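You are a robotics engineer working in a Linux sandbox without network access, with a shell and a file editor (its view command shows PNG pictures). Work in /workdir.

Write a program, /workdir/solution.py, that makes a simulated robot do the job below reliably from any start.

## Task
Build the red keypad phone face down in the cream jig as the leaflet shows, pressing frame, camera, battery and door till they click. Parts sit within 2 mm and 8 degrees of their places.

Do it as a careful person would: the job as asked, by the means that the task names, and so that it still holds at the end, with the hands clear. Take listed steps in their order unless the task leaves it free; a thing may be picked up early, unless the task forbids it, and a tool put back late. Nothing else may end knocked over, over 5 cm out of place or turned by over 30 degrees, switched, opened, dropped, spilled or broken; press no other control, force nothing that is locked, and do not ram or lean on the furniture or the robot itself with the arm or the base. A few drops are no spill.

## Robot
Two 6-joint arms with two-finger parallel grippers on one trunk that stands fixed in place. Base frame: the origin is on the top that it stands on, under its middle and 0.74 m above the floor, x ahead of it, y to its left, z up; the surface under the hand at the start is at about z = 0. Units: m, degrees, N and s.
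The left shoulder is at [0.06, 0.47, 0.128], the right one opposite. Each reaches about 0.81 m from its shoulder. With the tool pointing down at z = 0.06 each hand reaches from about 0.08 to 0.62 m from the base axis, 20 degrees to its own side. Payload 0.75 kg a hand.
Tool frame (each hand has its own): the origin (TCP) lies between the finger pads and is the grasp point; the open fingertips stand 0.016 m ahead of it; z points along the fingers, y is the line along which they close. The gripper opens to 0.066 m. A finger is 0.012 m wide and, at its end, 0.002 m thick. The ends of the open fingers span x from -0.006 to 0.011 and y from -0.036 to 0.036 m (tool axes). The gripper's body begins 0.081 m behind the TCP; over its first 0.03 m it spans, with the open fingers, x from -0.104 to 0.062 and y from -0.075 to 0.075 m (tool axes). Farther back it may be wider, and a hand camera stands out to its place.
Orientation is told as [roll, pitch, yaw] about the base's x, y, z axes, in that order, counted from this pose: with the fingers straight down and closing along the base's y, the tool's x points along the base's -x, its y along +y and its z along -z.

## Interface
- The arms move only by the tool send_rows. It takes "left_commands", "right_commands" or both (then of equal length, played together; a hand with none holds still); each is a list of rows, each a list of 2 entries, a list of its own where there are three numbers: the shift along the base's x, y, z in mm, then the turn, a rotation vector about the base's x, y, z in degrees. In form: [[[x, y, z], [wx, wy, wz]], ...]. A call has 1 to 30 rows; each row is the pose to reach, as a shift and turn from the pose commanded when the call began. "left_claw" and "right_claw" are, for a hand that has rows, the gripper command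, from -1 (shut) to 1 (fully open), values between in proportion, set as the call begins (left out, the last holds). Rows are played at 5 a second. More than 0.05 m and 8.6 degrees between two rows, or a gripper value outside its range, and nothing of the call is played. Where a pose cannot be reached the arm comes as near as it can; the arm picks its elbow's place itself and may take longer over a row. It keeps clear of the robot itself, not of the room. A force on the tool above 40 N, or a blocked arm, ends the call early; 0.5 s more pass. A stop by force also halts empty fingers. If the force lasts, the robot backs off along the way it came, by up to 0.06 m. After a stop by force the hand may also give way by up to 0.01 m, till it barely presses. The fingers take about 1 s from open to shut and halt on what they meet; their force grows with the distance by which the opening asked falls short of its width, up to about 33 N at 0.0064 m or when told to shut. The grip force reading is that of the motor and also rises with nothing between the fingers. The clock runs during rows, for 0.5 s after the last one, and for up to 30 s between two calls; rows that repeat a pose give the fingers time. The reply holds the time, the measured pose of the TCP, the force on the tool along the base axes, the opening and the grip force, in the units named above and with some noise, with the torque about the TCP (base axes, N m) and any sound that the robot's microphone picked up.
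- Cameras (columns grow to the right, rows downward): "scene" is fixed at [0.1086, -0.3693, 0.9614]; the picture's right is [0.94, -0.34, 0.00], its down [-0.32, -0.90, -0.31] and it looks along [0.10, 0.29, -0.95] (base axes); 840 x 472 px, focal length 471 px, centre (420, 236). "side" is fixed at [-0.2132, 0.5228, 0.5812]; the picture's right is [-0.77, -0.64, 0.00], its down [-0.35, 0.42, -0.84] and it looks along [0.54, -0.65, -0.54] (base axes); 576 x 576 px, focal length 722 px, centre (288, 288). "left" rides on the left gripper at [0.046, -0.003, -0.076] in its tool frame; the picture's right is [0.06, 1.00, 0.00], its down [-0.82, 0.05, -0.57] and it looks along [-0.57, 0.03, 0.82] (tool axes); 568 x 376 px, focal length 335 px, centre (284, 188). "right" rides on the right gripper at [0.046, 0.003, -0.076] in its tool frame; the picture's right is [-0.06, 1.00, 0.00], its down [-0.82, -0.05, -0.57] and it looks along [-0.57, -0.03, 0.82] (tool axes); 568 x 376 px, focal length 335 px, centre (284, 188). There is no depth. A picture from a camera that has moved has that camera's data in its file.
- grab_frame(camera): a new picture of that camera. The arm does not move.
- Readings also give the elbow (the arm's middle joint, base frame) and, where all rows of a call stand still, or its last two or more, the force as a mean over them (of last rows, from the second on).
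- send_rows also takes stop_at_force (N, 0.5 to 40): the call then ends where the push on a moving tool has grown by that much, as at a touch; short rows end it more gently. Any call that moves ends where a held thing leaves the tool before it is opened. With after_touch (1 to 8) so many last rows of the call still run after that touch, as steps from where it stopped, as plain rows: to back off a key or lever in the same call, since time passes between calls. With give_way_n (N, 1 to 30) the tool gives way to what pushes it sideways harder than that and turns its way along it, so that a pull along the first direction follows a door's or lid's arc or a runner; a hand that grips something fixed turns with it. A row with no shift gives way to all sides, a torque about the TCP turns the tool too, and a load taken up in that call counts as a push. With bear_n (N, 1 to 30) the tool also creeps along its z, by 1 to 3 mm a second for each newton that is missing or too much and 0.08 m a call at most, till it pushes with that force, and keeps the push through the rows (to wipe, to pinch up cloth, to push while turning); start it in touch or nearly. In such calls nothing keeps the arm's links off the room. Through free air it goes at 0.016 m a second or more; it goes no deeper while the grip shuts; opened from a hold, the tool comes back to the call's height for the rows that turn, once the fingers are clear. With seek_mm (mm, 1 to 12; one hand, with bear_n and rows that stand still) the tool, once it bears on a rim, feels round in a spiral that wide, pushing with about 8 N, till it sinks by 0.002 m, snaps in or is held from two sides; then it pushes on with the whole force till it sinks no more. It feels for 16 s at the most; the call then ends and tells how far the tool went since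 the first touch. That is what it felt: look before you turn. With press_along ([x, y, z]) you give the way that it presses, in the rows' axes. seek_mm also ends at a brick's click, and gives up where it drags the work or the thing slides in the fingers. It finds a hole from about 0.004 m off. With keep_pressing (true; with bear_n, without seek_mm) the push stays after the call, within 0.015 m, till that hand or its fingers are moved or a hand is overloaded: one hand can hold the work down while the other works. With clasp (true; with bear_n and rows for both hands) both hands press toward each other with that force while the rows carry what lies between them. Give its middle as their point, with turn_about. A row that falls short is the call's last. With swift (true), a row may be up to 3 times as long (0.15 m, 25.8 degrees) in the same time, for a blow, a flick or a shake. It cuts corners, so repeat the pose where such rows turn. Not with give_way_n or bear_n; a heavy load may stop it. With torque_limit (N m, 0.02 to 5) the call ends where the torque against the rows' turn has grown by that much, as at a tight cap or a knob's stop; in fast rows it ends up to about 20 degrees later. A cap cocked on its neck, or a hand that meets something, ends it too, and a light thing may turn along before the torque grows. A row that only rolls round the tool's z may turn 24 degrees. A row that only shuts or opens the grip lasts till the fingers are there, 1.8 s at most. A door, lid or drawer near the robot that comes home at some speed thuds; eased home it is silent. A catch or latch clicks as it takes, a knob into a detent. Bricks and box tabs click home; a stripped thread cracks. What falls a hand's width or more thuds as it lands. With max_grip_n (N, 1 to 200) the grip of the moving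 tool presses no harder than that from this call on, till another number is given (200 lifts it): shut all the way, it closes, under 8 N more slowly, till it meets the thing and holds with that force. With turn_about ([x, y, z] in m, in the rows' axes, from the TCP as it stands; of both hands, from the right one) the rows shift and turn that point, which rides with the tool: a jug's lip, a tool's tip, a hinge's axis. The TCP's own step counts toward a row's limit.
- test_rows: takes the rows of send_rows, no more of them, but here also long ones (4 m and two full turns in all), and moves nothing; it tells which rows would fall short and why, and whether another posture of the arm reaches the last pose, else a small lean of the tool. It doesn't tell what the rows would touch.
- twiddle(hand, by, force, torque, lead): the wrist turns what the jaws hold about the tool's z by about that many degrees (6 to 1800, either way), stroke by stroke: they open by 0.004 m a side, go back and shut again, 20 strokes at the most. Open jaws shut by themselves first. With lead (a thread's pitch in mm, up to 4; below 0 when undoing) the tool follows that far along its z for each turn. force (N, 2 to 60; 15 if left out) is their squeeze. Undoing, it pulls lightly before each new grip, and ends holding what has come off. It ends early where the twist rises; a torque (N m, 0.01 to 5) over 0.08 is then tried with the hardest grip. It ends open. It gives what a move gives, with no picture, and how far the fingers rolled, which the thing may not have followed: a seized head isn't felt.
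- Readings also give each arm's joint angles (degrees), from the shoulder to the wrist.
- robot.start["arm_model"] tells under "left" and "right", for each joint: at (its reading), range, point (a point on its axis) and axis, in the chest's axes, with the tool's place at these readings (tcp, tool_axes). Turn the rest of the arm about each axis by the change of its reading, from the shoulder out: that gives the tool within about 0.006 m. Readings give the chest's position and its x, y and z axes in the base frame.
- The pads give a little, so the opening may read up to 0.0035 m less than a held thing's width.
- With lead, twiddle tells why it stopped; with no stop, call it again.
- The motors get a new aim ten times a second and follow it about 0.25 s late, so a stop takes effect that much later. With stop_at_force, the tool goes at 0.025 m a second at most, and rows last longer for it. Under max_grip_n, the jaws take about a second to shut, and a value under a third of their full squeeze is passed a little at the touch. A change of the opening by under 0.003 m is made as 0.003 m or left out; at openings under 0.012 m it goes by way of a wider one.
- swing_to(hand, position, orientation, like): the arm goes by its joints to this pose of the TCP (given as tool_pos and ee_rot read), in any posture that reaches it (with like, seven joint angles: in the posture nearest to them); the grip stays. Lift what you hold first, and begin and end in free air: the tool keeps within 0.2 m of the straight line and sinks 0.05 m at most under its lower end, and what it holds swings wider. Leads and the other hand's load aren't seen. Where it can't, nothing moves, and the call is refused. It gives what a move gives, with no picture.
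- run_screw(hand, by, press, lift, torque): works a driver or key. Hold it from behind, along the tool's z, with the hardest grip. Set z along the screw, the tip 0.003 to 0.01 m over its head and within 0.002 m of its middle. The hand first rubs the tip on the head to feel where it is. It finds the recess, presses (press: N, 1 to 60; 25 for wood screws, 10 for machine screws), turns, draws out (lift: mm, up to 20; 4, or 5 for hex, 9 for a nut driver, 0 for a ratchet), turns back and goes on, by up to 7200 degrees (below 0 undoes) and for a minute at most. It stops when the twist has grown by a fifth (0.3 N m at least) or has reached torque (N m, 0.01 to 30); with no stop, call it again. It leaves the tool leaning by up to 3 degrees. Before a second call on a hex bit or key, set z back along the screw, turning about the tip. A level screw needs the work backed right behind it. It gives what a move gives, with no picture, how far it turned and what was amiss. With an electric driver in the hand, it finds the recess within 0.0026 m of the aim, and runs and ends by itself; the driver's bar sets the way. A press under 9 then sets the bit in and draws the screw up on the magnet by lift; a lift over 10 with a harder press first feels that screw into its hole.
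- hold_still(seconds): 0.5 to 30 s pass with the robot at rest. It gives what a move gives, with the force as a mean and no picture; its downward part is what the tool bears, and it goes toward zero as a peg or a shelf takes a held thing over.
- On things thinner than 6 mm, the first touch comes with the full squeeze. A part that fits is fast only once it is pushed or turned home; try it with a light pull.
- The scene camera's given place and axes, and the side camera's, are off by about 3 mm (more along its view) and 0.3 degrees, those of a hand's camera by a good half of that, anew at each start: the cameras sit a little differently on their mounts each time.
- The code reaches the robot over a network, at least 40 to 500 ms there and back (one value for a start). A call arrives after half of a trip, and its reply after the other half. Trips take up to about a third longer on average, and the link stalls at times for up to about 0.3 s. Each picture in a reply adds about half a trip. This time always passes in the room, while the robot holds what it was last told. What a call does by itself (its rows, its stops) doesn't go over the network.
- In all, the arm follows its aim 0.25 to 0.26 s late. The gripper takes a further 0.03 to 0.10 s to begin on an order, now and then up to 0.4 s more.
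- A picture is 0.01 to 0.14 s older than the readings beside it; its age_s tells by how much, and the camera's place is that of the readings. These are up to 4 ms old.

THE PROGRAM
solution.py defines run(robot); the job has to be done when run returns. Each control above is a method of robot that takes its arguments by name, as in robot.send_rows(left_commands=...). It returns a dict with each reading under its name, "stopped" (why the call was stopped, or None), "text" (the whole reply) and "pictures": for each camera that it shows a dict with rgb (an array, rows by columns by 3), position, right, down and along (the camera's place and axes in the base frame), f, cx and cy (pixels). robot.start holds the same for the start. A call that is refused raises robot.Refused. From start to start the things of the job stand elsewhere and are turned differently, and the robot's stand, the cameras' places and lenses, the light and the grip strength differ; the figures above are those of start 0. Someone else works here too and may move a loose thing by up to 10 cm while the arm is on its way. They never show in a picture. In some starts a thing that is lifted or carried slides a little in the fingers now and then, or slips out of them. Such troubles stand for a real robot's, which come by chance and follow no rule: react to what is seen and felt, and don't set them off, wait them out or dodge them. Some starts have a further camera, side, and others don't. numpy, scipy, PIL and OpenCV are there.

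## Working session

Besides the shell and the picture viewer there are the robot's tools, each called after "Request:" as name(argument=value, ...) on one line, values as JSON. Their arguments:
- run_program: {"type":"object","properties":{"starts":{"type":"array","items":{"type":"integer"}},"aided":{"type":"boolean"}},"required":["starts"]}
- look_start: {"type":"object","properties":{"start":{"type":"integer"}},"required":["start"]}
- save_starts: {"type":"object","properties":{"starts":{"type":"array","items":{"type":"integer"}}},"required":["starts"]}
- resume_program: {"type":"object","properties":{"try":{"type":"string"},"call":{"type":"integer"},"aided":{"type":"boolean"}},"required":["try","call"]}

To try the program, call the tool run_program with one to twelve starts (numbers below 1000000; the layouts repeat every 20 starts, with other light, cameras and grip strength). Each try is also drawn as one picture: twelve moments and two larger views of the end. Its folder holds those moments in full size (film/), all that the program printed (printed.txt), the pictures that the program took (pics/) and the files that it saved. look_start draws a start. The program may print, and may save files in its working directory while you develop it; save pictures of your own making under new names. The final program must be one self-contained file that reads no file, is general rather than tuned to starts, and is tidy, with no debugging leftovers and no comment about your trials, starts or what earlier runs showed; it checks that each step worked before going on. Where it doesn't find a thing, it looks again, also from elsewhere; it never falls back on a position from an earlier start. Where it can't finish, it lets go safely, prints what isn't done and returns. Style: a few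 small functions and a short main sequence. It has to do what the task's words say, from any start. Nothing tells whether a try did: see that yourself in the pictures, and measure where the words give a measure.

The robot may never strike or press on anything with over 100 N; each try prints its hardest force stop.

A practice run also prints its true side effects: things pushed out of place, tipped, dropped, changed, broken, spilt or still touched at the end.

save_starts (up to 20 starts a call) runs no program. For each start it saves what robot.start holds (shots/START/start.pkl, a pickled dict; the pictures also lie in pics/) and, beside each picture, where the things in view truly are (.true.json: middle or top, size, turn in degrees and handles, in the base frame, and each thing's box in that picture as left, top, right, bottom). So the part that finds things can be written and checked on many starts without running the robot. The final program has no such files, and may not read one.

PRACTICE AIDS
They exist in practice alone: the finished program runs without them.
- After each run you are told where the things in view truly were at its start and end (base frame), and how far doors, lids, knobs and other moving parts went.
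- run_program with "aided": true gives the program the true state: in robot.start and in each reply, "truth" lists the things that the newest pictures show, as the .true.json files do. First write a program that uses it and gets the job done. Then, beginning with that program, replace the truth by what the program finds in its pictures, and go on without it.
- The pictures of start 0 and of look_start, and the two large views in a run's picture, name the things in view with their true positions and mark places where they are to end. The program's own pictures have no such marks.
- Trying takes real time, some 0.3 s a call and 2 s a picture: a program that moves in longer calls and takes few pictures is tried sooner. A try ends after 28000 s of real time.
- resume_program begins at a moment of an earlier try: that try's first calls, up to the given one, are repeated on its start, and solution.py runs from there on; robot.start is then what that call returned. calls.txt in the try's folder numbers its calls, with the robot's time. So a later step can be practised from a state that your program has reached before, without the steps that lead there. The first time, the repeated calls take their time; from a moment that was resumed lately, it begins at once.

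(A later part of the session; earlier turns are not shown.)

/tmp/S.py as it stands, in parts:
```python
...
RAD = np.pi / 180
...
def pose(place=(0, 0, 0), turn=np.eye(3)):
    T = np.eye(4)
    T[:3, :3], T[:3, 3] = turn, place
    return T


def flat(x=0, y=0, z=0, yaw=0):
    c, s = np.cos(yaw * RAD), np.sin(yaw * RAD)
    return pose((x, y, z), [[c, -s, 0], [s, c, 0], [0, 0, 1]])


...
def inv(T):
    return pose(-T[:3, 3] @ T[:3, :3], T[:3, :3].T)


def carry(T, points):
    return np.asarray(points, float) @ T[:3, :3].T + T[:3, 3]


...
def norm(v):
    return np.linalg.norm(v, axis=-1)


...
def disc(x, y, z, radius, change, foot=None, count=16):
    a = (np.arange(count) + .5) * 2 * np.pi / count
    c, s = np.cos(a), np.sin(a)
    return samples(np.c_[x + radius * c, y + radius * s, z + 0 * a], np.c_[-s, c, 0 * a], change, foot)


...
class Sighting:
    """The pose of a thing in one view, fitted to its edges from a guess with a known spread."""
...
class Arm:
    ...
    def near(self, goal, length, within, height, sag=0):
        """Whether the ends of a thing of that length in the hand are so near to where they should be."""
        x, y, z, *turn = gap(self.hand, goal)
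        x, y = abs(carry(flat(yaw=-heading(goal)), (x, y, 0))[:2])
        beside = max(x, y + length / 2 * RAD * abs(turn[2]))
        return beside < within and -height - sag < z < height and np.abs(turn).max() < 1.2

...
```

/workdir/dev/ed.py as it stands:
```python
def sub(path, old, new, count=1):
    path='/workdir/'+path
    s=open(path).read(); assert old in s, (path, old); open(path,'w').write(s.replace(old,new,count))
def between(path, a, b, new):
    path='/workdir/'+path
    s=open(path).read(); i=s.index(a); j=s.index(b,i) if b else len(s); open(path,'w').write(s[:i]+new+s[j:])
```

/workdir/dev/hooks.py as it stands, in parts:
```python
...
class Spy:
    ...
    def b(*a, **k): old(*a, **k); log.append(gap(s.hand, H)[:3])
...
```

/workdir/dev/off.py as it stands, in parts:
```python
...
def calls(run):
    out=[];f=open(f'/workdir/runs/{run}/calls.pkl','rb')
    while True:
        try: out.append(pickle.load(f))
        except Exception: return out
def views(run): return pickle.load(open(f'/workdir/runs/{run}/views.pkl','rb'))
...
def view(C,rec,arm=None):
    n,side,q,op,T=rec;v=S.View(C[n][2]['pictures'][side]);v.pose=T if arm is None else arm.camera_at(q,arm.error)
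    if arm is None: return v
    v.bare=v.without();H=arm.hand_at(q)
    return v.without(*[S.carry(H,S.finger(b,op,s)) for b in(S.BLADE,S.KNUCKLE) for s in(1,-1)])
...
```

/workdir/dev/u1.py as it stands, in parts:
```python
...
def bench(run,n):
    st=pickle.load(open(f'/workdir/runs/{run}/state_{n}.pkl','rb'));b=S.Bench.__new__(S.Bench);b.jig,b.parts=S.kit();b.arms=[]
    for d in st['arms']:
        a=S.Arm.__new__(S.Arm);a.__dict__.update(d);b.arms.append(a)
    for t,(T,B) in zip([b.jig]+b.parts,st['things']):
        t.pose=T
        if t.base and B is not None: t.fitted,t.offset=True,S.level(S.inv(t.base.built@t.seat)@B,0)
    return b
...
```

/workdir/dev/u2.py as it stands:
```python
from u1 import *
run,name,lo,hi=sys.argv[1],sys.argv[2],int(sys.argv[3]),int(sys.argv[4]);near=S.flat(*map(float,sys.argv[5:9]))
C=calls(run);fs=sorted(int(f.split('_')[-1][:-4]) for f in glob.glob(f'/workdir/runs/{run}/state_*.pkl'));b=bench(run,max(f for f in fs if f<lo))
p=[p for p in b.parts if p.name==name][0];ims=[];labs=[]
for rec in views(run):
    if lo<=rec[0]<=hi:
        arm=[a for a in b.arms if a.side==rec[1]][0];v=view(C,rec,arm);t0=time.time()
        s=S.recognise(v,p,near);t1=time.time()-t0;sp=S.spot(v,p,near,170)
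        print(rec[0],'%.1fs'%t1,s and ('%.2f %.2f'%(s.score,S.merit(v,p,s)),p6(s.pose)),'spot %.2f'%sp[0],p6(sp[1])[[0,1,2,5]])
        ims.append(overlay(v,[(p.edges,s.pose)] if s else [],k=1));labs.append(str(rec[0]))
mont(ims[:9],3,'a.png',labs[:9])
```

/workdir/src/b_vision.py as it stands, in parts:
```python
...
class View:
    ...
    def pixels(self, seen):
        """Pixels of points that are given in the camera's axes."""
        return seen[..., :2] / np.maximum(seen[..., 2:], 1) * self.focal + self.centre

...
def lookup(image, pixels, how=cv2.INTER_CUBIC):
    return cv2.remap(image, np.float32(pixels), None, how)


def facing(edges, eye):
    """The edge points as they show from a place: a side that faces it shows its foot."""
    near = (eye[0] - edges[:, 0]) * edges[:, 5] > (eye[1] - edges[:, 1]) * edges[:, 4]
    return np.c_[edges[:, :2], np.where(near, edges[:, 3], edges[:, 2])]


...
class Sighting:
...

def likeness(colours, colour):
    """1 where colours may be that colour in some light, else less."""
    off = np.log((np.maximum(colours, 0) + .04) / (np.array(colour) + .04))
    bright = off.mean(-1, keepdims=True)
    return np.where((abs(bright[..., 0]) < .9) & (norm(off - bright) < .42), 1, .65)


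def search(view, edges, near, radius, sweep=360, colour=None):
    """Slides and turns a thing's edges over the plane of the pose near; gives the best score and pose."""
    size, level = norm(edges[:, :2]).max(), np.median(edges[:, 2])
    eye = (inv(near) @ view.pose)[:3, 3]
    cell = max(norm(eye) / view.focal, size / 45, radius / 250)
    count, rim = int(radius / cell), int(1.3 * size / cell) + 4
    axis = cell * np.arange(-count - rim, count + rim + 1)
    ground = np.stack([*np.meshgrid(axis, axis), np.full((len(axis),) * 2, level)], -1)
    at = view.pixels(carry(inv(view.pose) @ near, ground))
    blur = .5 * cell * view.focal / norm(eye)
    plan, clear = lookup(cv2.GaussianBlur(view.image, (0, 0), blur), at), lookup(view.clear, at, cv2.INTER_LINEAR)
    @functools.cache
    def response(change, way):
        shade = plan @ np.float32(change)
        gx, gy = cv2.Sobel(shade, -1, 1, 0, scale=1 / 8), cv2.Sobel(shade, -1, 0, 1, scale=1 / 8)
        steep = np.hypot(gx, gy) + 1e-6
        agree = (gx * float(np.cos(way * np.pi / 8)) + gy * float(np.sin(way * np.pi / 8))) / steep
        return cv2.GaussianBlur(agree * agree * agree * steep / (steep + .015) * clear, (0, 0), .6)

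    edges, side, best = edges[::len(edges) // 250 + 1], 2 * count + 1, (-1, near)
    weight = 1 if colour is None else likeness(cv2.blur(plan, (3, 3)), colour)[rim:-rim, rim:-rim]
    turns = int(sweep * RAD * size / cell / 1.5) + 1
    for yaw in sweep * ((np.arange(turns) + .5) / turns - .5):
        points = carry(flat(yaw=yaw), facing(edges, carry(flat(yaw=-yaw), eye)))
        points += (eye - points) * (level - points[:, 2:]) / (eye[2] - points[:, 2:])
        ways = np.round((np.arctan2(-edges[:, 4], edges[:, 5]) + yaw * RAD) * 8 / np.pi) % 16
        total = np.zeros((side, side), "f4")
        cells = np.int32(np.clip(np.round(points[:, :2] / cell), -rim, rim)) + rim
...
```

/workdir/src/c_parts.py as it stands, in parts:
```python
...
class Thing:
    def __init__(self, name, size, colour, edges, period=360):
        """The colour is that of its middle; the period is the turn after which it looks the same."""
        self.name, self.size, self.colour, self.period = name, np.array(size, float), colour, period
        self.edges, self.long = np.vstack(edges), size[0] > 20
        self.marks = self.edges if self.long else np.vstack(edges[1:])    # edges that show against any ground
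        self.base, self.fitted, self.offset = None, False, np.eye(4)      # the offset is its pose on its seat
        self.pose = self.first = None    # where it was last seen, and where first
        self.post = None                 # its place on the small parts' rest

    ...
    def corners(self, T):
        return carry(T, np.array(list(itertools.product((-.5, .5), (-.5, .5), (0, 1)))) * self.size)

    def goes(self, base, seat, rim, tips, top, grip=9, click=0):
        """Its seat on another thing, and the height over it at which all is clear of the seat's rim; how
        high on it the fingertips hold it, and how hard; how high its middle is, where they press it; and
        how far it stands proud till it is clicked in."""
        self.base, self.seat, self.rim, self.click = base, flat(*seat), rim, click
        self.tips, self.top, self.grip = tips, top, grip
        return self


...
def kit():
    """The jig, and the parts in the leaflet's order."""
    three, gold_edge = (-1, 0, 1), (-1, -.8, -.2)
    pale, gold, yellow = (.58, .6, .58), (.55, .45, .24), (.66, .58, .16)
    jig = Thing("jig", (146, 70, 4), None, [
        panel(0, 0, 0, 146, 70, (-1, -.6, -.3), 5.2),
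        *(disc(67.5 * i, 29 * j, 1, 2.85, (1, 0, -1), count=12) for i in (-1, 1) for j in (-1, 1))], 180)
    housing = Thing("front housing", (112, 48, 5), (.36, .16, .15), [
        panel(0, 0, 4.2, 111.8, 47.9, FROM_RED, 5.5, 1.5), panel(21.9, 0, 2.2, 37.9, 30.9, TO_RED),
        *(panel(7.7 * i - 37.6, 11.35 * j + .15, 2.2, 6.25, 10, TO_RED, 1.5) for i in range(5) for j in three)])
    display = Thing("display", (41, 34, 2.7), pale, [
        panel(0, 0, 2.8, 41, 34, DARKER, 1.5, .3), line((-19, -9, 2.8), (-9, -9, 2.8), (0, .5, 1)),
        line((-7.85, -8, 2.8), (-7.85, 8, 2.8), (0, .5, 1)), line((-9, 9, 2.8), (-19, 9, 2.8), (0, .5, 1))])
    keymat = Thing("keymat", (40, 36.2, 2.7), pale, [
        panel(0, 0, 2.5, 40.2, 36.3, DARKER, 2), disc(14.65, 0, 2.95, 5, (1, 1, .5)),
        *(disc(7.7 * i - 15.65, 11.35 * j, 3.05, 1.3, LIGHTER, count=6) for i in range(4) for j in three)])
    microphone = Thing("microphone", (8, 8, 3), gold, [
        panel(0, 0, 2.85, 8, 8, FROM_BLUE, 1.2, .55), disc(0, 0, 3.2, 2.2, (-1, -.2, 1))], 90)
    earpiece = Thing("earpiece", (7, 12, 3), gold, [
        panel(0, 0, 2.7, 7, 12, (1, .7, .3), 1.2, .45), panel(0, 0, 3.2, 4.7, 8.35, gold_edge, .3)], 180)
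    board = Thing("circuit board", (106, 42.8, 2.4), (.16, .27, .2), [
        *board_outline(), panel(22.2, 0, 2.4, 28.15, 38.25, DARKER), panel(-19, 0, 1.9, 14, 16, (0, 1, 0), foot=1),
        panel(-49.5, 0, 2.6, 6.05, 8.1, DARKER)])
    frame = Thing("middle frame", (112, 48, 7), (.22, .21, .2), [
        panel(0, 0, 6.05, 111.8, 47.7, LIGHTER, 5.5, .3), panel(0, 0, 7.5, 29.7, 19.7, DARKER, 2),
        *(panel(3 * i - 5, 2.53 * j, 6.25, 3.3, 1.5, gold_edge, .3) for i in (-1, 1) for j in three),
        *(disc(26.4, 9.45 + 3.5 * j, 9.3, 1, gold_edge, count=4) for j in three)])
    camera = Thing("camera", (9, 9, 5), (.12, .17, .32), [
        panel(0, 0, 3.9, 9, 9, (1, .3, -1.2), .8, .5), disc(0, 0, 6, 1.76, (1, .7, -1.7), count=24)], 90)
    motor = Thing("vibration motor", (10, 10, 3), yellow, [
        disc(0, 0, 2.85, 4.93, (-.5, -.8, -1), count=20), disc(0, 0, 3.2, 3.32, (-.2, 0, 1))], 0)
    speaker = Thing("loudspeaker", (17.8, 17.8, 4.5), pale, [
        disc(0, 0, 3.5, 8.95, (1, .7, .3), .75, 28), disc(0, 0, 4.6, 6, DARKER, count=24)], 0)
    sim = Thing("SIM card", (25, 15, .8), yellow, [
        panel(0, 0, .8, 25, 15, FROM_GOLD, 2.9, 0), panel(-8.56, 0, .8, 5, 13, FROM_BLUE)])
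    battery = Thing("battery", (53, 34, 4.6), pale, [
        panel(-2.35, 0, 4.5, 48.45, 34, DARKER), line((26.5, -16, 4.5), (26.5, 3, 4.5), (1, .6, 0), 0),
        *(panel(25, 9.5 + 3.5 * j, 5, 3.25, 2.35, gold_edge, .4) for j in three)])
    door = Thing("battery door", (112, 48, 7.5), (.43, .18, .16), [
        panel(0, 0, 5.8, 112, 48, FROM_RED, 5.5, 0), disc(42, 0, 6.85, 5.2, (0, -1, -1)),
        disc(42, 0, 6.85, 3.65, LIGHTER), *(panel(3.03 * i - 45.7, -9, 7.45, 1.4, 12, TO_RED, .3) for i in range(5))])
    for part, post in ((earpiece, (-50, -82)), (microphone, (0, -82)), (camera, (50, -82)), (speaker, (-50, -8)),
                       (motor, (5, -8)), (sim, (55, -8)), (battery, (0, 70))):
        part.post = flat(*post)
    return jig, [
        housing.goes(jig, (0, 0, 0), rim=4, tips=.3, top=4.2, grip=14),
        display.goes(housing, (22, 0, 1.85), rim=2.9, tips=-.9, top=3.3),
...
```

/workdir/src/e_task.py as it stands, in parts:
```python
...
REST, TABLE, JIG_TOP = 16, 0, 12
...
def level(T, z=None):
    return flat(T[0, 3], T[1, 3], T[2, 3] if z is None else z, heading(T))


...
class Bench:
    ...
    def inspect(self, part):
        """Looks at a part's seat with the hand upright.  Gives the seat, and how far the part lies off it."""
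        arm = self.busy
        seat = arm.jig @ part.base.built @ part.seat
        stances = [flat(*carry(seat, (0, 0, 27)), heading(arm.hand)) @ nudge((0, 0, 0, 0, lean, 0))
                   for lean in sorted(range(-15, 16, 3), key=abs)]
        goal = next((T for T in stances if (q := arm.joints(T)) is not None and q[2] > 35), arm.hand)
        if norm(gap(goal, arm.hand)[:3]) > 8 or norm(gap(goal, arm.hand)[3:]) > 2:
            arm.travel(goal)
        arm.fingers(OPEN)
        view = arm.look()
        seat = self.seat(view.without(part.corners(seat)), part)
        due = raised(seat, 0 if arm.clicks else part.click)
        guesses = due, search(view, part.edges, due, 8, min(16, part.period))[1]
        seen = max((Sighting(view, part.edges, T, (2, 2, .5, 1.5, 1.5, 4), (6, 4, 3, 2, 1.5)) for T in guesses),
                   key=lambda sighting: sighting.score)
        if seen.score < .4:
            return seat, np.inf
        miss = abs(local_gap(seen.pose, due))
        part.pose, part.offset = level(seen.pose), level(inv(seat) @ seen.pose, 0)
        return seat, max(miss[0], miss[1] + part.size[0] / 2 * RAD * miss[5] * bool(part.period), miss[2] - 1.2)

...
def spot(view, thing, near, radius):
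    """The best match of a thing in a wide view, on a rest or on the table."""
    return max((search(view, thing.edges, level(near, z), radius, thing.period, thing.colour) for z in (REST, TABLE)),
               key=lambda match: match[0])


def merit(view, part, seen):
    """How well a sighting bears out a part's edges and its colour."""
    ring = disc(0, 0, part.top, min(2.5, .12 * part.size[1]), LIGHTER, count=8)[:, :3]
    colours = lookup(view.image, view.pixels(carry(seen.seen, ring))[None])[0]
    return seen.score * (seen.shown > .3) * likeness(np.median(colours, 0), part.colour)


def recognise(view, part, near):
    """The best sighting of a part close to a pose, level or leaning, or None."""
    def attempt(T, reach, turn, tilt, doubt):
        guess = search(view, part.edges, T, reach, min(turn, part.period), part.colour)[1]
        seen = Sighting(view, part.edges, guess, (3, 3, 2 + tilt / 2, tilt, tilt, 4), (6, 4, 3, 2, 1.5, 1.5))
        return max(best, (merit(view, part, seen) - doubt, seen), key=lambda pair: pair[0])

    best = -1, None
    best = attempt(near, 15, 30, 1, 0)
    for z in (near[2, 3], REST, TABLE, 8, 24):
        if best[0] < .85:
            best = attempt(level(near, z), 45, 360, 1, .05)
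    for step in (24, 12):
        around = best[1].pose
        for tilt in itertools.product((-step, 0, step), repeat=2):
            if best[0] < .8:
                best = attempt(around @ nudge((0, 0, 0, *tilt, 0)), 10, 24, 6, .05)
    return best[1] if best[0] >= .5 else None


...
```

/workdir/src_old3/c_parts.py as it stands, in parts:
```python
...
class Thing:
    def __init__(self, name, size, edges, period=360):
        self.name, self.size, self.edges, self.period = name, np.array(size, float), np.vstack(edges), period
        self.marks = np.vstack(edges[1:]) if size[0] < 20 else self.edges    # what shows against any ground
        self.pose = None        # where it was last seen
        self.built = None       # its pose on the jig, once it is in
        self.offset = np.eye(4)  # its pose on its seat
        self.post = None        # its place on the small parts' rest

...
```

View /workdir/dev/a.png

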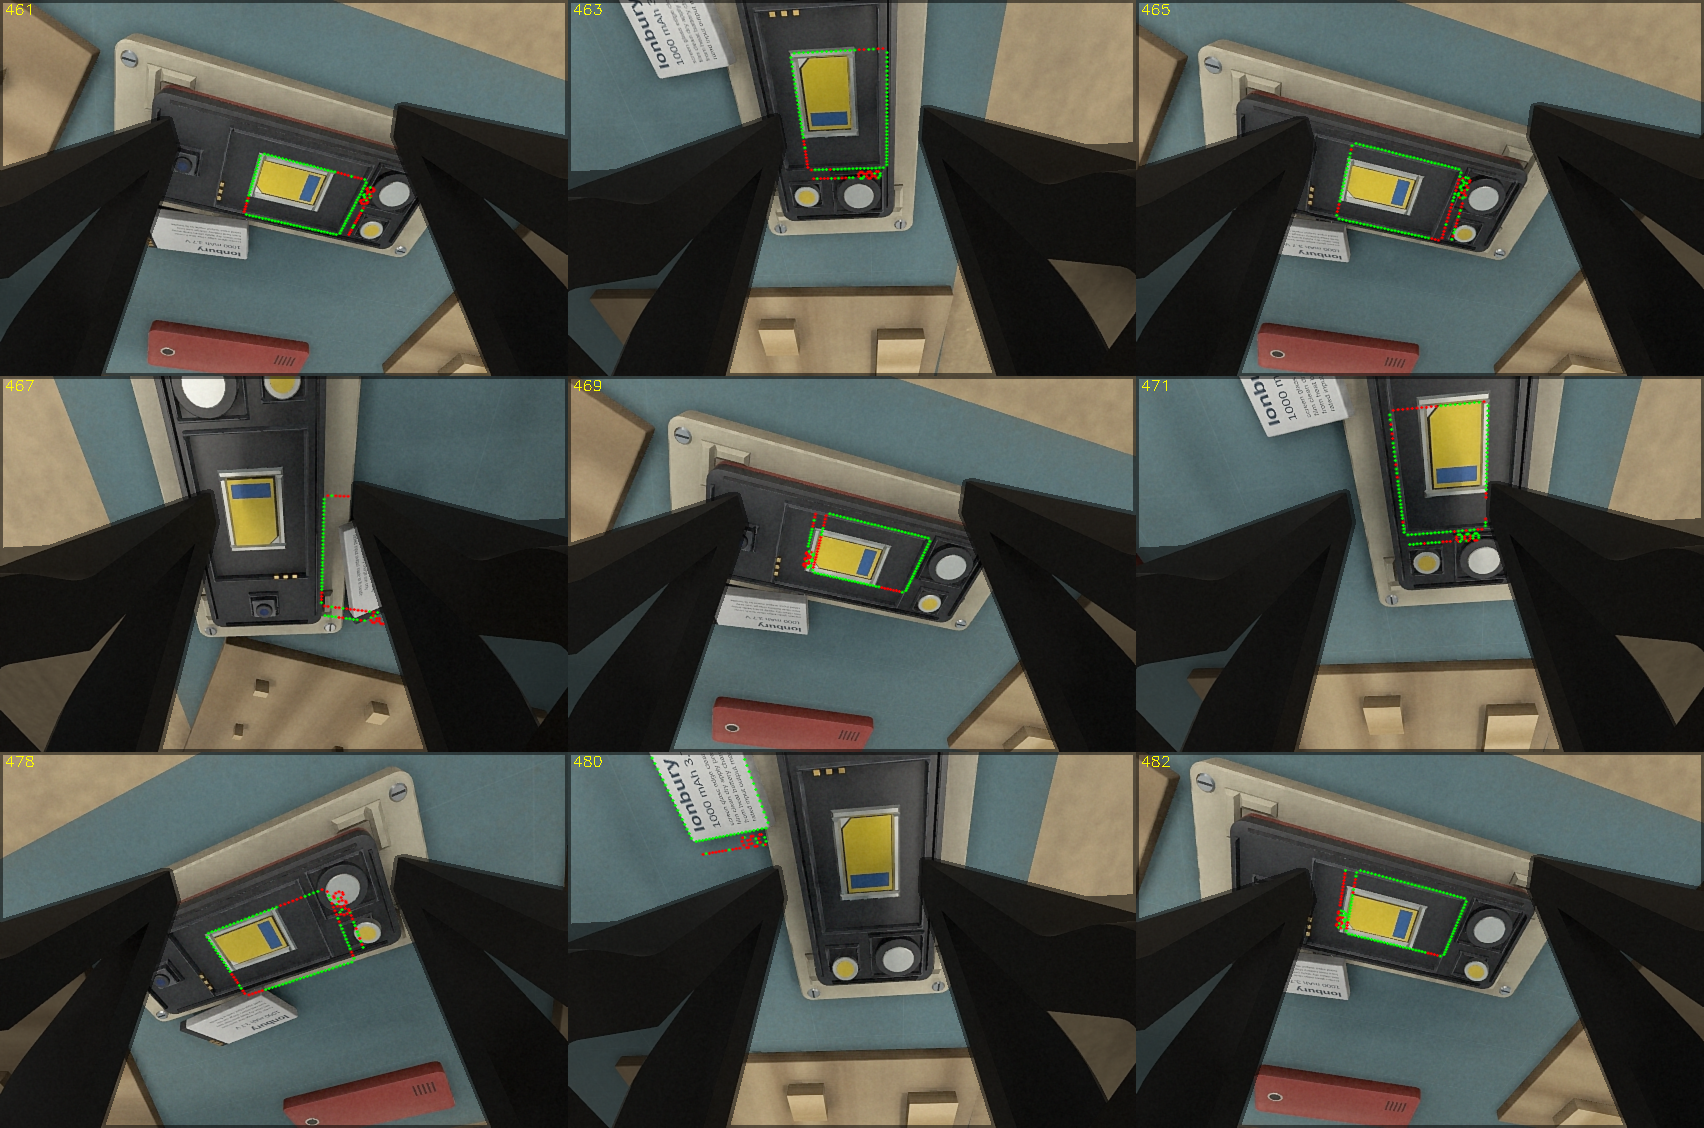

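```bash
cd /workdir/dev; cat > /tmp/e3.py <<'EOF'
from ed import *
F='src/e_task.py';B='src/b_vision.py';P='src/c_parts.py'
between(B,"def likeness(colours, colour):","    size, level =",'''def likeness(view, pixels, colour):
    """1 at the pixels that are hidden or may show that colour in some light, less at the others."""
    off = np.log((lookup(view.image, pixels, cv2.INTER_LINEAR) + .04) / np.float32(np.add(colour, .04)))
    bright = off.mean(-1, keepdims=True)
    like = (abs(bright[..., 0]) < .9) & (norm(off - bright) < .42)
    return .4 + .6 * np.maximum(like, 1 - lookup(view.clear, pixels, cv2.INTER_LINEAR))


def search(view, edges, near, radius, sweep=360, spots=None, colour=None):
    """Slides and turns a thing's edges, and spots of its colour, over the plane of the pose near.
    Gives the best score and pose."""
''')
between(B,"    edges, side, best = edges[::","XXXX" and None,'''    def window(image, point):
        u, v = np.int32(np.clip(np.round(point[:2] / cell), -rim, rim)) + rim
        return image[v:v + 2 * count + 1, u:u + 2 * count + 1]

    edges, like, best = edges[::len(edges) // 250 + 1], colour and likeness(view, at, colour), (-1, near)
    turns = int(sweep * RAD * size / cell / 1.5) + 1
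    for yaw in sweep * ((np.arange(turns) + .5) / turns - .5):
        points = carry(flat(yaw=yaw), facing(edges, carry(flat(yaw=-yaw), eye)))
        points += (eye - points) * (level - points[:, 2:]) / (eye[2] - points[:, 2:])
        ways = np.round((np.arctan2(-edges[:, 4], edges[:, 5]) + yaw * RAD) * 8 / np.pi) % 16
        total = sum(window(response(tuple(c), way), point) for point, way, c in zip(points, ways, edges[:, 7:]))
        if colour:
            total *= sum(window(like, point) for point in carry(flat(yaw=yaw), spots)) / len(spots)
        _, top, _, (u, v) = cv2.minMaxLoc(total / len(edges))
        if top > best[0]:
            best = top, near @ flat(cell * (u - count), cell * (v - count), 0, yaw)
    return best
''')
sub(P,'"""The colour is that of its middle; the period is the turn after which it looks the same."""','"""The colour is that of its spots; the period is the turn after which it looks the same."""')
sub(P,"""        self.base, self.fitted,""","""        self.spots = self.corners(np.eye(4))[1::2] * ((.76, .76, 1) if size[1] > 20 else (.22, .22, 1))
        self.base, self.fitted,""")
sub(P,"""    def goes(self""","""    def match(self, view, near, radius, sweep=360):
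        return search(view, self.edges, near, radius, min(sweep, self.period), self.spots, self.colour)

    def goes(self""")
sub(P,"        self.pose = self.first = None    # where it was last seen, and where first\n        self.post = None                 #","        self.pose = None    # where it was last seen\n        self.post = None    #")
sub(F,"""    return max((search(view, thing.edges, level(near, z), radius, thing.period, thing.colour) for z in (REST, TABLE)),
               key=lambda match: match[0])""","""    return max((thing.match(view, level(near, z), radius) for z in (REST, TABLE)), key=lambda match: match[0])""")
between(F,"    ring = disc(0, 0, part.top","def recognise",'''    spots = view.pixels(carry(seen.seen, part.spots))
    return seen.score * (seen.shown > .3) * likeness(view, spots[None], part.colour).mean()


''')
sub(F,"guess = search(view, part.edges, T, reach, min(turn, part.period), part.colour)[1]","guess = part.match(view, T, reach, turn)[1]")
sub(F,"search(view, part.edges, due, 8, min(16, part.period))[1]","part.match(view, due, 8, 16)[1]")
EOF
PYTHONPATH=. python /tmp/e3.py; python u2.py 039_start12 battery 457 502 240 -110 16 -95
cat > u3.py <<'EOF'
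# colours at the spots in located views
from u1 import *
import collections
D=collections.defaultdict(list)
for run in sys.argv[1:]:
    C=calls(run);V={r[0]:r for r in views(run)};b=bench(run,sorted(int(f.split('_')[-1][:-4]) for f in glob.glob(f'/workdir/runs/{run}/state_*.pkl'))[0])
    for l in open(f'/workdir/runs/{run}/printed.txt'):
        m=re.match(r'   rec #(\d+) (.*?) ([01]\.\d\d) \[(.*)\]',l)
        if m and float(m.group(3))>.8:
            rec=V[int(m.group(1))];p=[p for p in b.parts if p.name==m.group(2)][0];x=np.array(m.group(4).split(),float);T=S.pose(x[:3],Rotation.from_euler('xyz',x[3:],degrees=True).as_matrix())
            arm=[a for a in b.arms if a.side==rec[1]][0];v=view(C,rec,arm);px=v.pixels(S.carry(S.inv(v.pose)@T,p.spots))[None]
            ok=S.lookup(v.clear,px,cv2.INTER_LINEAR)[0]>.99
            D[p.name]+=[np.r_[c,l_] for c,l_ in zip(S.lookup(v.image,px,cv2.INTER_LINEAR)[0][ok],S.likeness(v,px,p.colour)[0][ok])]
for k,a in D.items():
    a=np.array(a);g=np.log(a[:,:3]+.04);m=np.median(g,0);o=g-m;br=o.mean(1);print('%-16s'%k,len(a),np.exp(m)-.04,'bright',np.percentile(br,[0,5,95,100]),'hue',np.percentile(S.norm(o-br[:,None]),[50,95,100]),'like %.2f'%np.mean(a[:,3]>.9))
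EOF
python u3.py 039_start3 039_start8 039_start9 039_start16 039_start18 039_start12 036_start4 036_start7 029_start0 030_start6
```

```text
461 2.0s ('0.57 0.57', array([230.86, -88.12,   3.51,   0.83,   1.7 , 179.53])) spot 0.35 [ 201.32 -198.7     0.    156.43]
463 2.1s None spot 0.44 [169.7   60.39   0.   177.38]
465 2.1s ('0.85 0.85', array([ 197.83, -144.79,   10.38,  -11.37,   12.65,   -6.74])) spot 0.38 [231.86 -30.26   0.     0.24]
467 2.0s ('0.52 0.52', array([251.79, -95.97,  17.23,   0.49,   0.61, -89.72])) spot 0.38 [ 222.37 -138.69   16.      0.24]
469 1.9s ('0.61 0.61', array([231.14, -88.32,   2.22,  -0.34,  -0.26, 179.96])) spot 0.35 [ 201.32 -198.7     0.    156.43]
471 2.0s ('0.53 0.53', array([252.18, -97.29,  16.49,   0.11,   0.01, -89.78])) spot 0.36 [200.19 -85.9    0.     0.24]
478 2.0s ('0.65 0.65', array([ 229.99,  -96.99,    4.72,   -0.81,    1.2 , -179.38])) spot 0.30 [232.21 -96.95   0.   179.29]
480 2.1s ('0.66 0.66', array([201.12, -84.98,   2.04,   1.45,  -0.84,   0.07])) spot 0.34 [200.5   59.07   0.   177.38]
482 2.1s ('0.77 0.77', array([ 199.69, -141.11,   18.24,   -0.22,    0.05,   -0.02])) spot 0.32 [232.75 -90.81   0.   179.29]
484 2.1s ('0.94 0.80', array([204.78, -97.14,   6.06,  -1.97,  -0.3 , -89.77])) spot 0.36 [197.78  59.3    0.    -1.67]
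486 2.1s ('0.75 0.75', array([ 202.1 , -147.08,   13.75,   24.12,   -7.42,    4.09])) spot 0.33 [230.49 -30.14   0.     0.24]
488 2.1s ('0.57 0.57', array([ 219.89, -127.95,   25.7 ,    2.07,    0.23,   -0.08])) spot 0.39 [ 222.43 -138.01   16.      2.14]
490 1.6s ('1.00 1.00', array([ 261.48, -125.6 ,    7.35,  -18.61,    3.11,  -80.44])) spot 0.41 [ 263.13 -125.72    0.    -80.  ]
492 2.1s ('0.84 0.72', array([ 200.99, -104.26,   24.24,   -2.96,   -1.08,  -90.42])) spot 0.33 [231.8  -30.94   0.     0.24]
494 2.1s ('0.78 0.78', array([205.09, -92.85,   6.66,  -1.24,  -1.22,  89.89])) spot 0.36 [197.78  59.3    0.    -1.67]
496 2.1s ('0.82 0.82', array([ 196.09, -134.62,   30.58,   -2.73,    1.36,   -0.64])) spot 0.32 [328.45  52.68   0.   177.38]
498 2.1s ('0.58 0.58', array([252.62, -81.38,  26.45,  18.49,  36.62, -84.75])) spot 0.39 [ 222.43 -138.01   16.      2.14]
500 2.1s ('0.69 0.69', array([ 206.56, -154.7 ,   -0.32,   30.69,   -9.19,    4.15])) spot 0.33 [320.7   34.81  16.   179.29]
502 2.0s ('0.85 0.85', array([204.85, -92.88,   6.36,  -0.14,  -0.09,  90.18])) spot 0.35 [200.19 -85.9    0.     0.24]Traceback (most recent call last):
  File "/workdir/dev/u3.py", line 6, in <module>
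    C=calls(run);V={r[0]:r for r in views(run)};b=bench(run,sorted(int(f.split('_')[-1][:-4]) for f in glob.glob(f'/workdir/runs/{run}/state_*.pkl'))[0])
                                                            ~~~~~~~~~~~~~~~~~~~~~~~~~~~~~~~~~~~~~~~~~~~~~~~~~~~~~~~~~~~~~~~~~~~~~~~~~~~~~~~~~~~~~~~~~^^^
IndexError: list index out of range
```

View /workdir/dev/a.png

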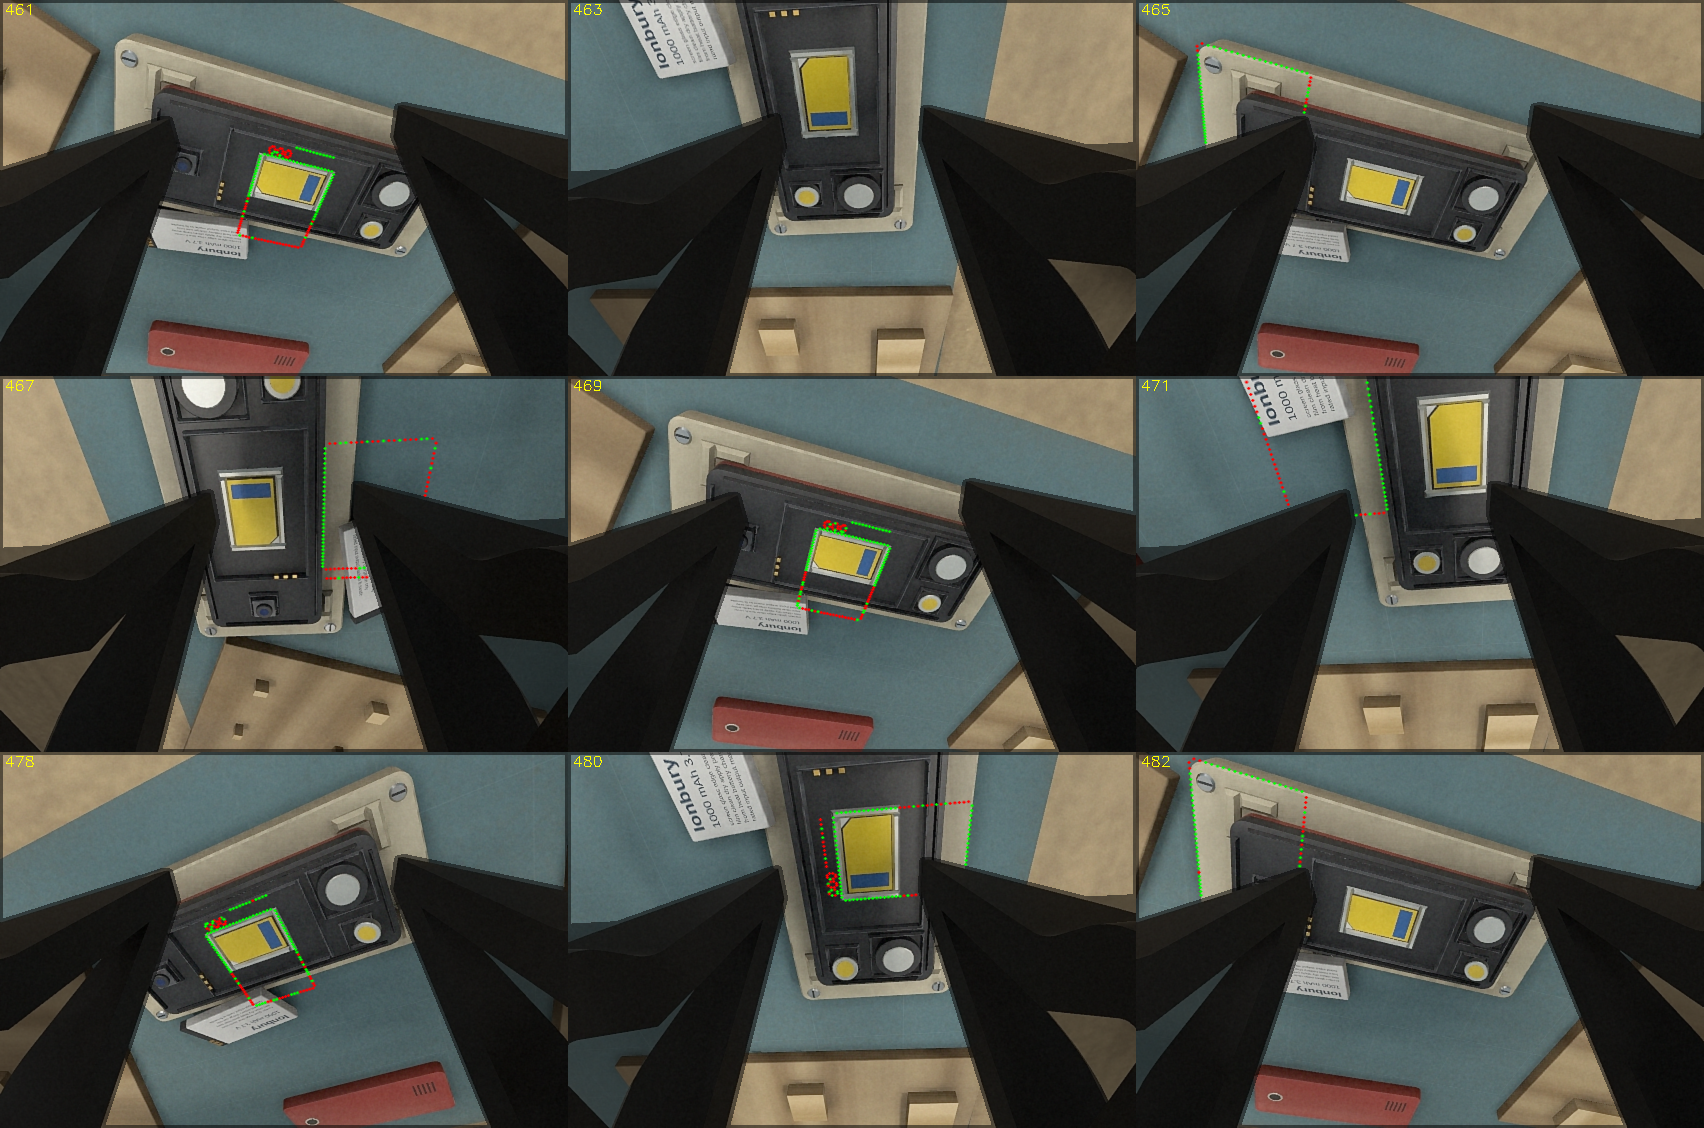

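```bash
cd /workdir/dev; cat > u3.py <<'EOF'
# colours at the spots in located views
from u1 import *
import collections
D=collections.defaultdict(list);Q=collections.defaultdict(list);W=collections.defaultdict(list)
for run in sys.argv[1:]:
    fs=sorted(int(f.split('_')[-1][:-4]) for f in glob.glob(f'/workdir/runs/{run}/state_*.pkl'))
    if not fs: continue
    C=calls(run);V={r[0]:r for r in views(run)};b=bench(run,fs[0]);E=collections.defaultdict(list)
    for l in open(f'/workdir/runs/{run}/printed.txt'):
        m=re.match(r'   rec #(\d+) (.*?) ([01]\.\d\d) \[(.*)\]',l);mi=re.match(r' inspect #(\d+) miss 0',l)
        if m:
            rec=V[int(m.group(1))];p=[p for p in b.parts if p.name==m.group(2)][0];x=np.array(m.group(4).split(),float);T=S.pose(x[:3],Rotation.from_euler('xyz',x[3:],degrees=True).as_matrix())
            if run=='039_start12' and rec[0]>457: break
        elif mi: rec=V[int(mi.group(1))]
        else: continue
        arm=[a for a in b.arms if a.side==rec[1]][0];v=view(C,rec,arm)
        if mi: T=p.match(v,arm.jig@p.built,4,6)[1]
        s=S.Sighting(v,p.edges,T,(2,2,2,1,1,2),(6,4,3,2,1.5,1.5));px=v.pixels(S.carry(s.seen,p.spots))[None]
        Q[p.name,bool(mi)].append((s.score,s.shown))
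        ok=S.lookup(v.clear,px,cv2.INTER_LINEAR)[0]>.99
        if s.score>.6:
            c=list(S.lookup(v.image,px,cv2.INTER_LINEAR)[0][ok]);D[p.name]+=c;E[p.name]+=c
    for k,a in E.items(): g=np.log(np.array(a)+.04);W[k]+=list(g-np.median(g[:4],0))
def st(o): br=o.mean(1);return 'br',np.percentile(br,[1,5,95,99]),'hue',np.percentile(S.norm(o-br[:,None]),[50,95,99])
for k,a in D.items():
    g=np.log(np.array(a)+.04);m=np.median(g,0);print('%-16s'%k,len(a),np.exp(m)-.04,*st(g-m),'| own',*st(np.array(W[k])))
for k in D: print('%-16s'%k,*[(np.percentile(np.array(Q[k,i])[:,0],[0,10,50]),np.percentile(np.array(Q[k,i])[:,1],[0,10,50])) for i in (False,True)])
EOF
python u3.py 039_start3 039_start8 039_start9 039_start16 039_start18 039_start12 035_start3 034_start8 032_start7 030_start6 030_start4 029_start0 028_start1 028_start2 2>&1 | sed 's/array//g'
```

```text
front housing    85 [0.26 0.09 0.08] br [-0.72 -0.47  0.4   0.73] hue [0.09 0.24 0.35] | own br [-0.69 -0.63  0.38  0.47] hue [0.09 0.22 0.26]
display          160 [0.58 0.6  0.58] br [-0.28 -0.19  0.26  0.34] hue [0.04 0.1  0.14] | own br [-0.37 -0.3   0.2   0.26] hue [0.02 0.05 0.06]
keymat           144 [0.65 0.65 0.61] br [-0.29 -0.19  0.2   0.24] hue [0.02 0.11 0.12] | own br [-0.31 -0.23  0.08  0.15] hue [0.01 0.02 0.03]
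microphone       204 [0.45 0.38 0.2 ] br [-0.63 -0.45  0.66  0.98] hue [0.06 0.17 0.51] | own br [-1.06 -0.93  0.21  0.72] hue [0.1  0.54 0.58]
earpiece         132 [0.43 0.37 0.18] br [-0.37 -0.31  0.56  0.58] hue [0.05 0.13 0.17] | own br [-0.72 -0.69  0.16  0.31] hue [0.02 0.06 0.12]
circuit board    75 [0.25 0.37 0.28] br [-0.31 -0.26  0.39  0.72] hue [0.07 0.14 0.21] | own br [-0.24 -0.2   0.43  0.7 ] hue [0.07 0.17 0.21]
middle frame     78 [0.16 0.16 0.17] br [-0.38 -0.26  0.32  0.59] hue [0.03 0.09 0.12] | own br [-0.44 -0.37  0.25  0.53] hue [0.02 0.04 0.07]
camera           143 [0.16 0.2  0.33] br [-0.52 -0.43  0.33  0.93] hue [0.12 0.27 0.38] | own br [-1.01 -0.95  0.02  0.12] hue [0.21 0.55 0.57]
vibration motor  88 [0.64 0.54 0.15] br [-0.35 -0.28  0.28  0.32] hue [0.04 0.17 0.23] | own br [-0.36 -0.33  0.09  0.31] hue [0.06 0.15 0.19]
loudspeaker      76 [0.56 0.58 0.56] br [-0.35 -0.32  0.33  0.34] hue [0.02 0.06 0.08] | own br [-0.54 -0.47  0.18  0.24] hue [0.01 0.05 0.05]
SIM card         80 [0.65 0.55 0.12] br [-0.3  -0.21  0.29  0.35] hue [0.06 0.19 0.3 ] | own br [-0.47 -0.38  0.07  0.2 ] hue [0.09 0.2  0.21]
battery          72 [0.64 0.64 0.64] br [-0.33 -0.29  0.2   0.26] hue [0.02 0.04 0.04] | own br [-0.33 -0.25  0.15  0.2 ] hue [0.01 0.02 0.02]
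battery door     82 [0.48 0.21 0.19] br [-0.23 -0.17  0.25  0.35] hue [0.06 0.12 0.2 ] | own br [-0.21 -0.14  0.19  0.27] hue [0.04 0.14 0.21]
front housing    (([0.86, 0.96, 1.  ]), ([0.75, 0.78, 0.85])) (([0.97, 0.98, 0.99]), ([0.69, 0.73, 0.78]))
display          (([0.83, 0.9 , 0.92]), ([1., 1., 1.])) (([0.89, 0.89, 0.97]), ([1., 1., 1.]))
keymat           (([0.91, 0.93, 0.97]), ([1., 1., 1.])) (([0.94, 0.95, 0.97]), ([1., 1., 1.]))
microphone       (([0.5 , 0.77, 1.  ]), ([0.64, 0.83, 1.  ])) (([0.68, 0.68, 0.71]), ([1., 1., 1.]))
earpiece         (([0.65, 0.86, 1.  ]), ([1., 1., 1.])) (([0.5 , 0.55, 0.65]), ([1., 1., 1.]))
circuit board    (([0.91, 0.95, 0.97]), ([0.77, 0.77, 0.83])) (([0.84, 0.87, 0.9 ]), ([0.71, 0.71, 0.77]))
middle frame     (([0.85, 0.87, 0.97]), ([0.8 , 0.8 , 0.83])) (([0.95, 0.96, 0.97]), ([0.78, 0.79, 0.8 ]))
camera           (([0.73, 0.93, 1.  ]), ([0.7 , 0.92, 1.  ])) (([0.55, 0.55, 0.55]), ([1., 1., 1.]))
vibration motor  (([0.94, 0.97, 1.  ]), ([1., 1., 1.])) (([0.64, 0.71, 0.85]), ([1., 1., 1.]))
loudspeaker      (([0.9 , 0.94, 1.  ]), ([1., 1., 1.])) (([0.58, 0.59, 0.62]), ([1., 1., 1.]))
SIM card         (([1., 1., 1.]), ([1., 1., 1.])) (([0.98, 1.  , 1.  ]), ([1., 1., 1.]))
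battery          (([0.94, 0.99, 1.  ]), ([1., 1., 1.])) (([0.91, 0.91, 0.92]), ([0.96, 0.98, 1.  ]))
battery door     (([0.72, 0.72, 0.94]), ([0.5 , 0.7 , 0.76])) (([0.99, 1.  , 1.  ]), ([0.51, 0.51, 0.7 ]))
```

```bash
cd /workdir/dev; cat > /tmp/e4.py <<'EOF'
from ed import *
F='src/e_task.py';B='src/b_vision.py';P='src/c_parts.py'
between(B,"    off = np.log((lookup(view.image","    return .4 + .6",'''    due = np.float32(np.log(np.add(colour, .04)))
    off = np.log(lookup(view.image, pixels, cv2.INTER_LINEAR) + .04) - due
    bright = off.mean(-1, keepdims=True)
    like = (abs(bright[..., 0]) < .9) & (norm(off - bright) < .15 + .35 * norm(due - due.mean()))
''')
sub(F,"seen.score * (seen.shown > .3) * likeness(","seen.score * shown * likeness(")
sub(F,"    spots = view.pixels(carry(seen.seen, part.spots))\n","    spots, shown = view.pixels(carry(seen.seen, part.spots)), min(1, seen.shown / (.5 if part.size[0] > 100 else .8))\n")
sub(P,"(.58, .6, .58), (.55, .45, .24), (.66, .58, .16)","(.6, .61, .59), (.5, .42, .22), (.65, .55, .14)")
sub(P,"(.36, .16, .15)","(.3, .11, .1)")
sub(P,"(.16, .27, .2)","(.25, .37, .28)")
sub(P,"(.22, .21, .2)","(.17, .17, .18)")
sub(P,"(.12, .17, .32)","(.17, .21, .35)")
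sub(P,"(.43, .18, .16)","(.48, .21, .19)")
EOF
PYTHONPATH=. python /tmp/e4.py; python u2.py 039_start12 battery 457 502 240 -110 16 -95 | sed 's/array//g'
```

```text
461 2.2s None spot 0.30 [ 195.42 -140.46    0.     89.76]
463 2.2s None spot 0.34 [222.25 -85.08   0.   179.29]
465 2.2s None spot 0.38 [231.86 -30.26   0.     0.24]
467 2.2s None spot 0.38 [ 222.37 -138.69   16.      0.24]
469 2.2s ('0.61 0.61', ([231.14, -88.32,   2.22,  -0.34,  -0.26, 179.96])) spot 0.31 [232.3  -88.02   0.   179.29]
471 2.2s ('0.59 0.59', ([199.93, -86.27,   1.05,   1.64,  -6.38,  -0.66])) spot 0.34 [221.01 -28.63   0.   179.29]
478 2.1s ('0.65 0.55', ([ 229.99,  -96.99,    4.72,   -0.81,    1.2 , -179.38])) spot 0.30 [232.21 -96.95   0.   179.29]
480 2.1s ('0.66 0.66', ([201.12, -84.98,   2.04,   1.45,  -0.84,   0.07])) spot 0.31 [222.36 -44.55  16.     0.24]
482 2.2s None spot 0.32 [232.75 -90.81   0.   179.29]
484 2.2s ('0.69 0.67', ([200.45, -86.36,   2.42,   0.49,  -4.03,  -0.05])) spot 0.33 [221.07 -27.94   0.   179.29]
486 2.2s ('0.65 0.65', ([ 230.98,  -90.33,    2.36,    0.09,   -0.88, -179.94])) spot 0.33 [230.49 -30.14   0.     0.24]
488 2.2s ('0.57 0.57', ([ 219.89, -127.95,   25.7 ,    2.07,    0.23,   -0.08])) spot 0.37 [ 222.37 -138.69   16.      0.24]
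490 1.7s ('1.00 1.00', ([ 261.48, -125.6 ,    7.35,  -18.61,    3.11,  -80.44])) spot 0.41 [ 263.13 -125.72    0.    -80.  ]
492 2.2s None spot 0.33 [231.8  -30.94   0.     0.24]
494 2.2s ('0.78 0.61', ([205.09, -92.85,   6.66,  -1.24,  -1.22,  89.89])) spot 0.33 [200.25 -85.22   0.    -1.67]
496 2.1s ('0.64 0.62', ([ 208.8 , -155.37,   -1.23,  -22.91,    6.83, -176.28])) spot 0.30 [ 200.66 -151.22    0.    179.29]
498 2.2s None spot 0.37 [ 221.75 -137.95   16.      0.24]
500 2.2s ('0.57 0.57', ([230.99, -88.81,   2.17,   0.03,  -1.41, 179.97])) spot 0.32 [232.24 -88.71   0.   179.29]
502 2.4s ('0.85 0.57', ([204.85, -92.88,   6.36,  -0.14,  -0.09,  90.18])) spot 0.34 [221.07 -27.94   0.   179.29]
```

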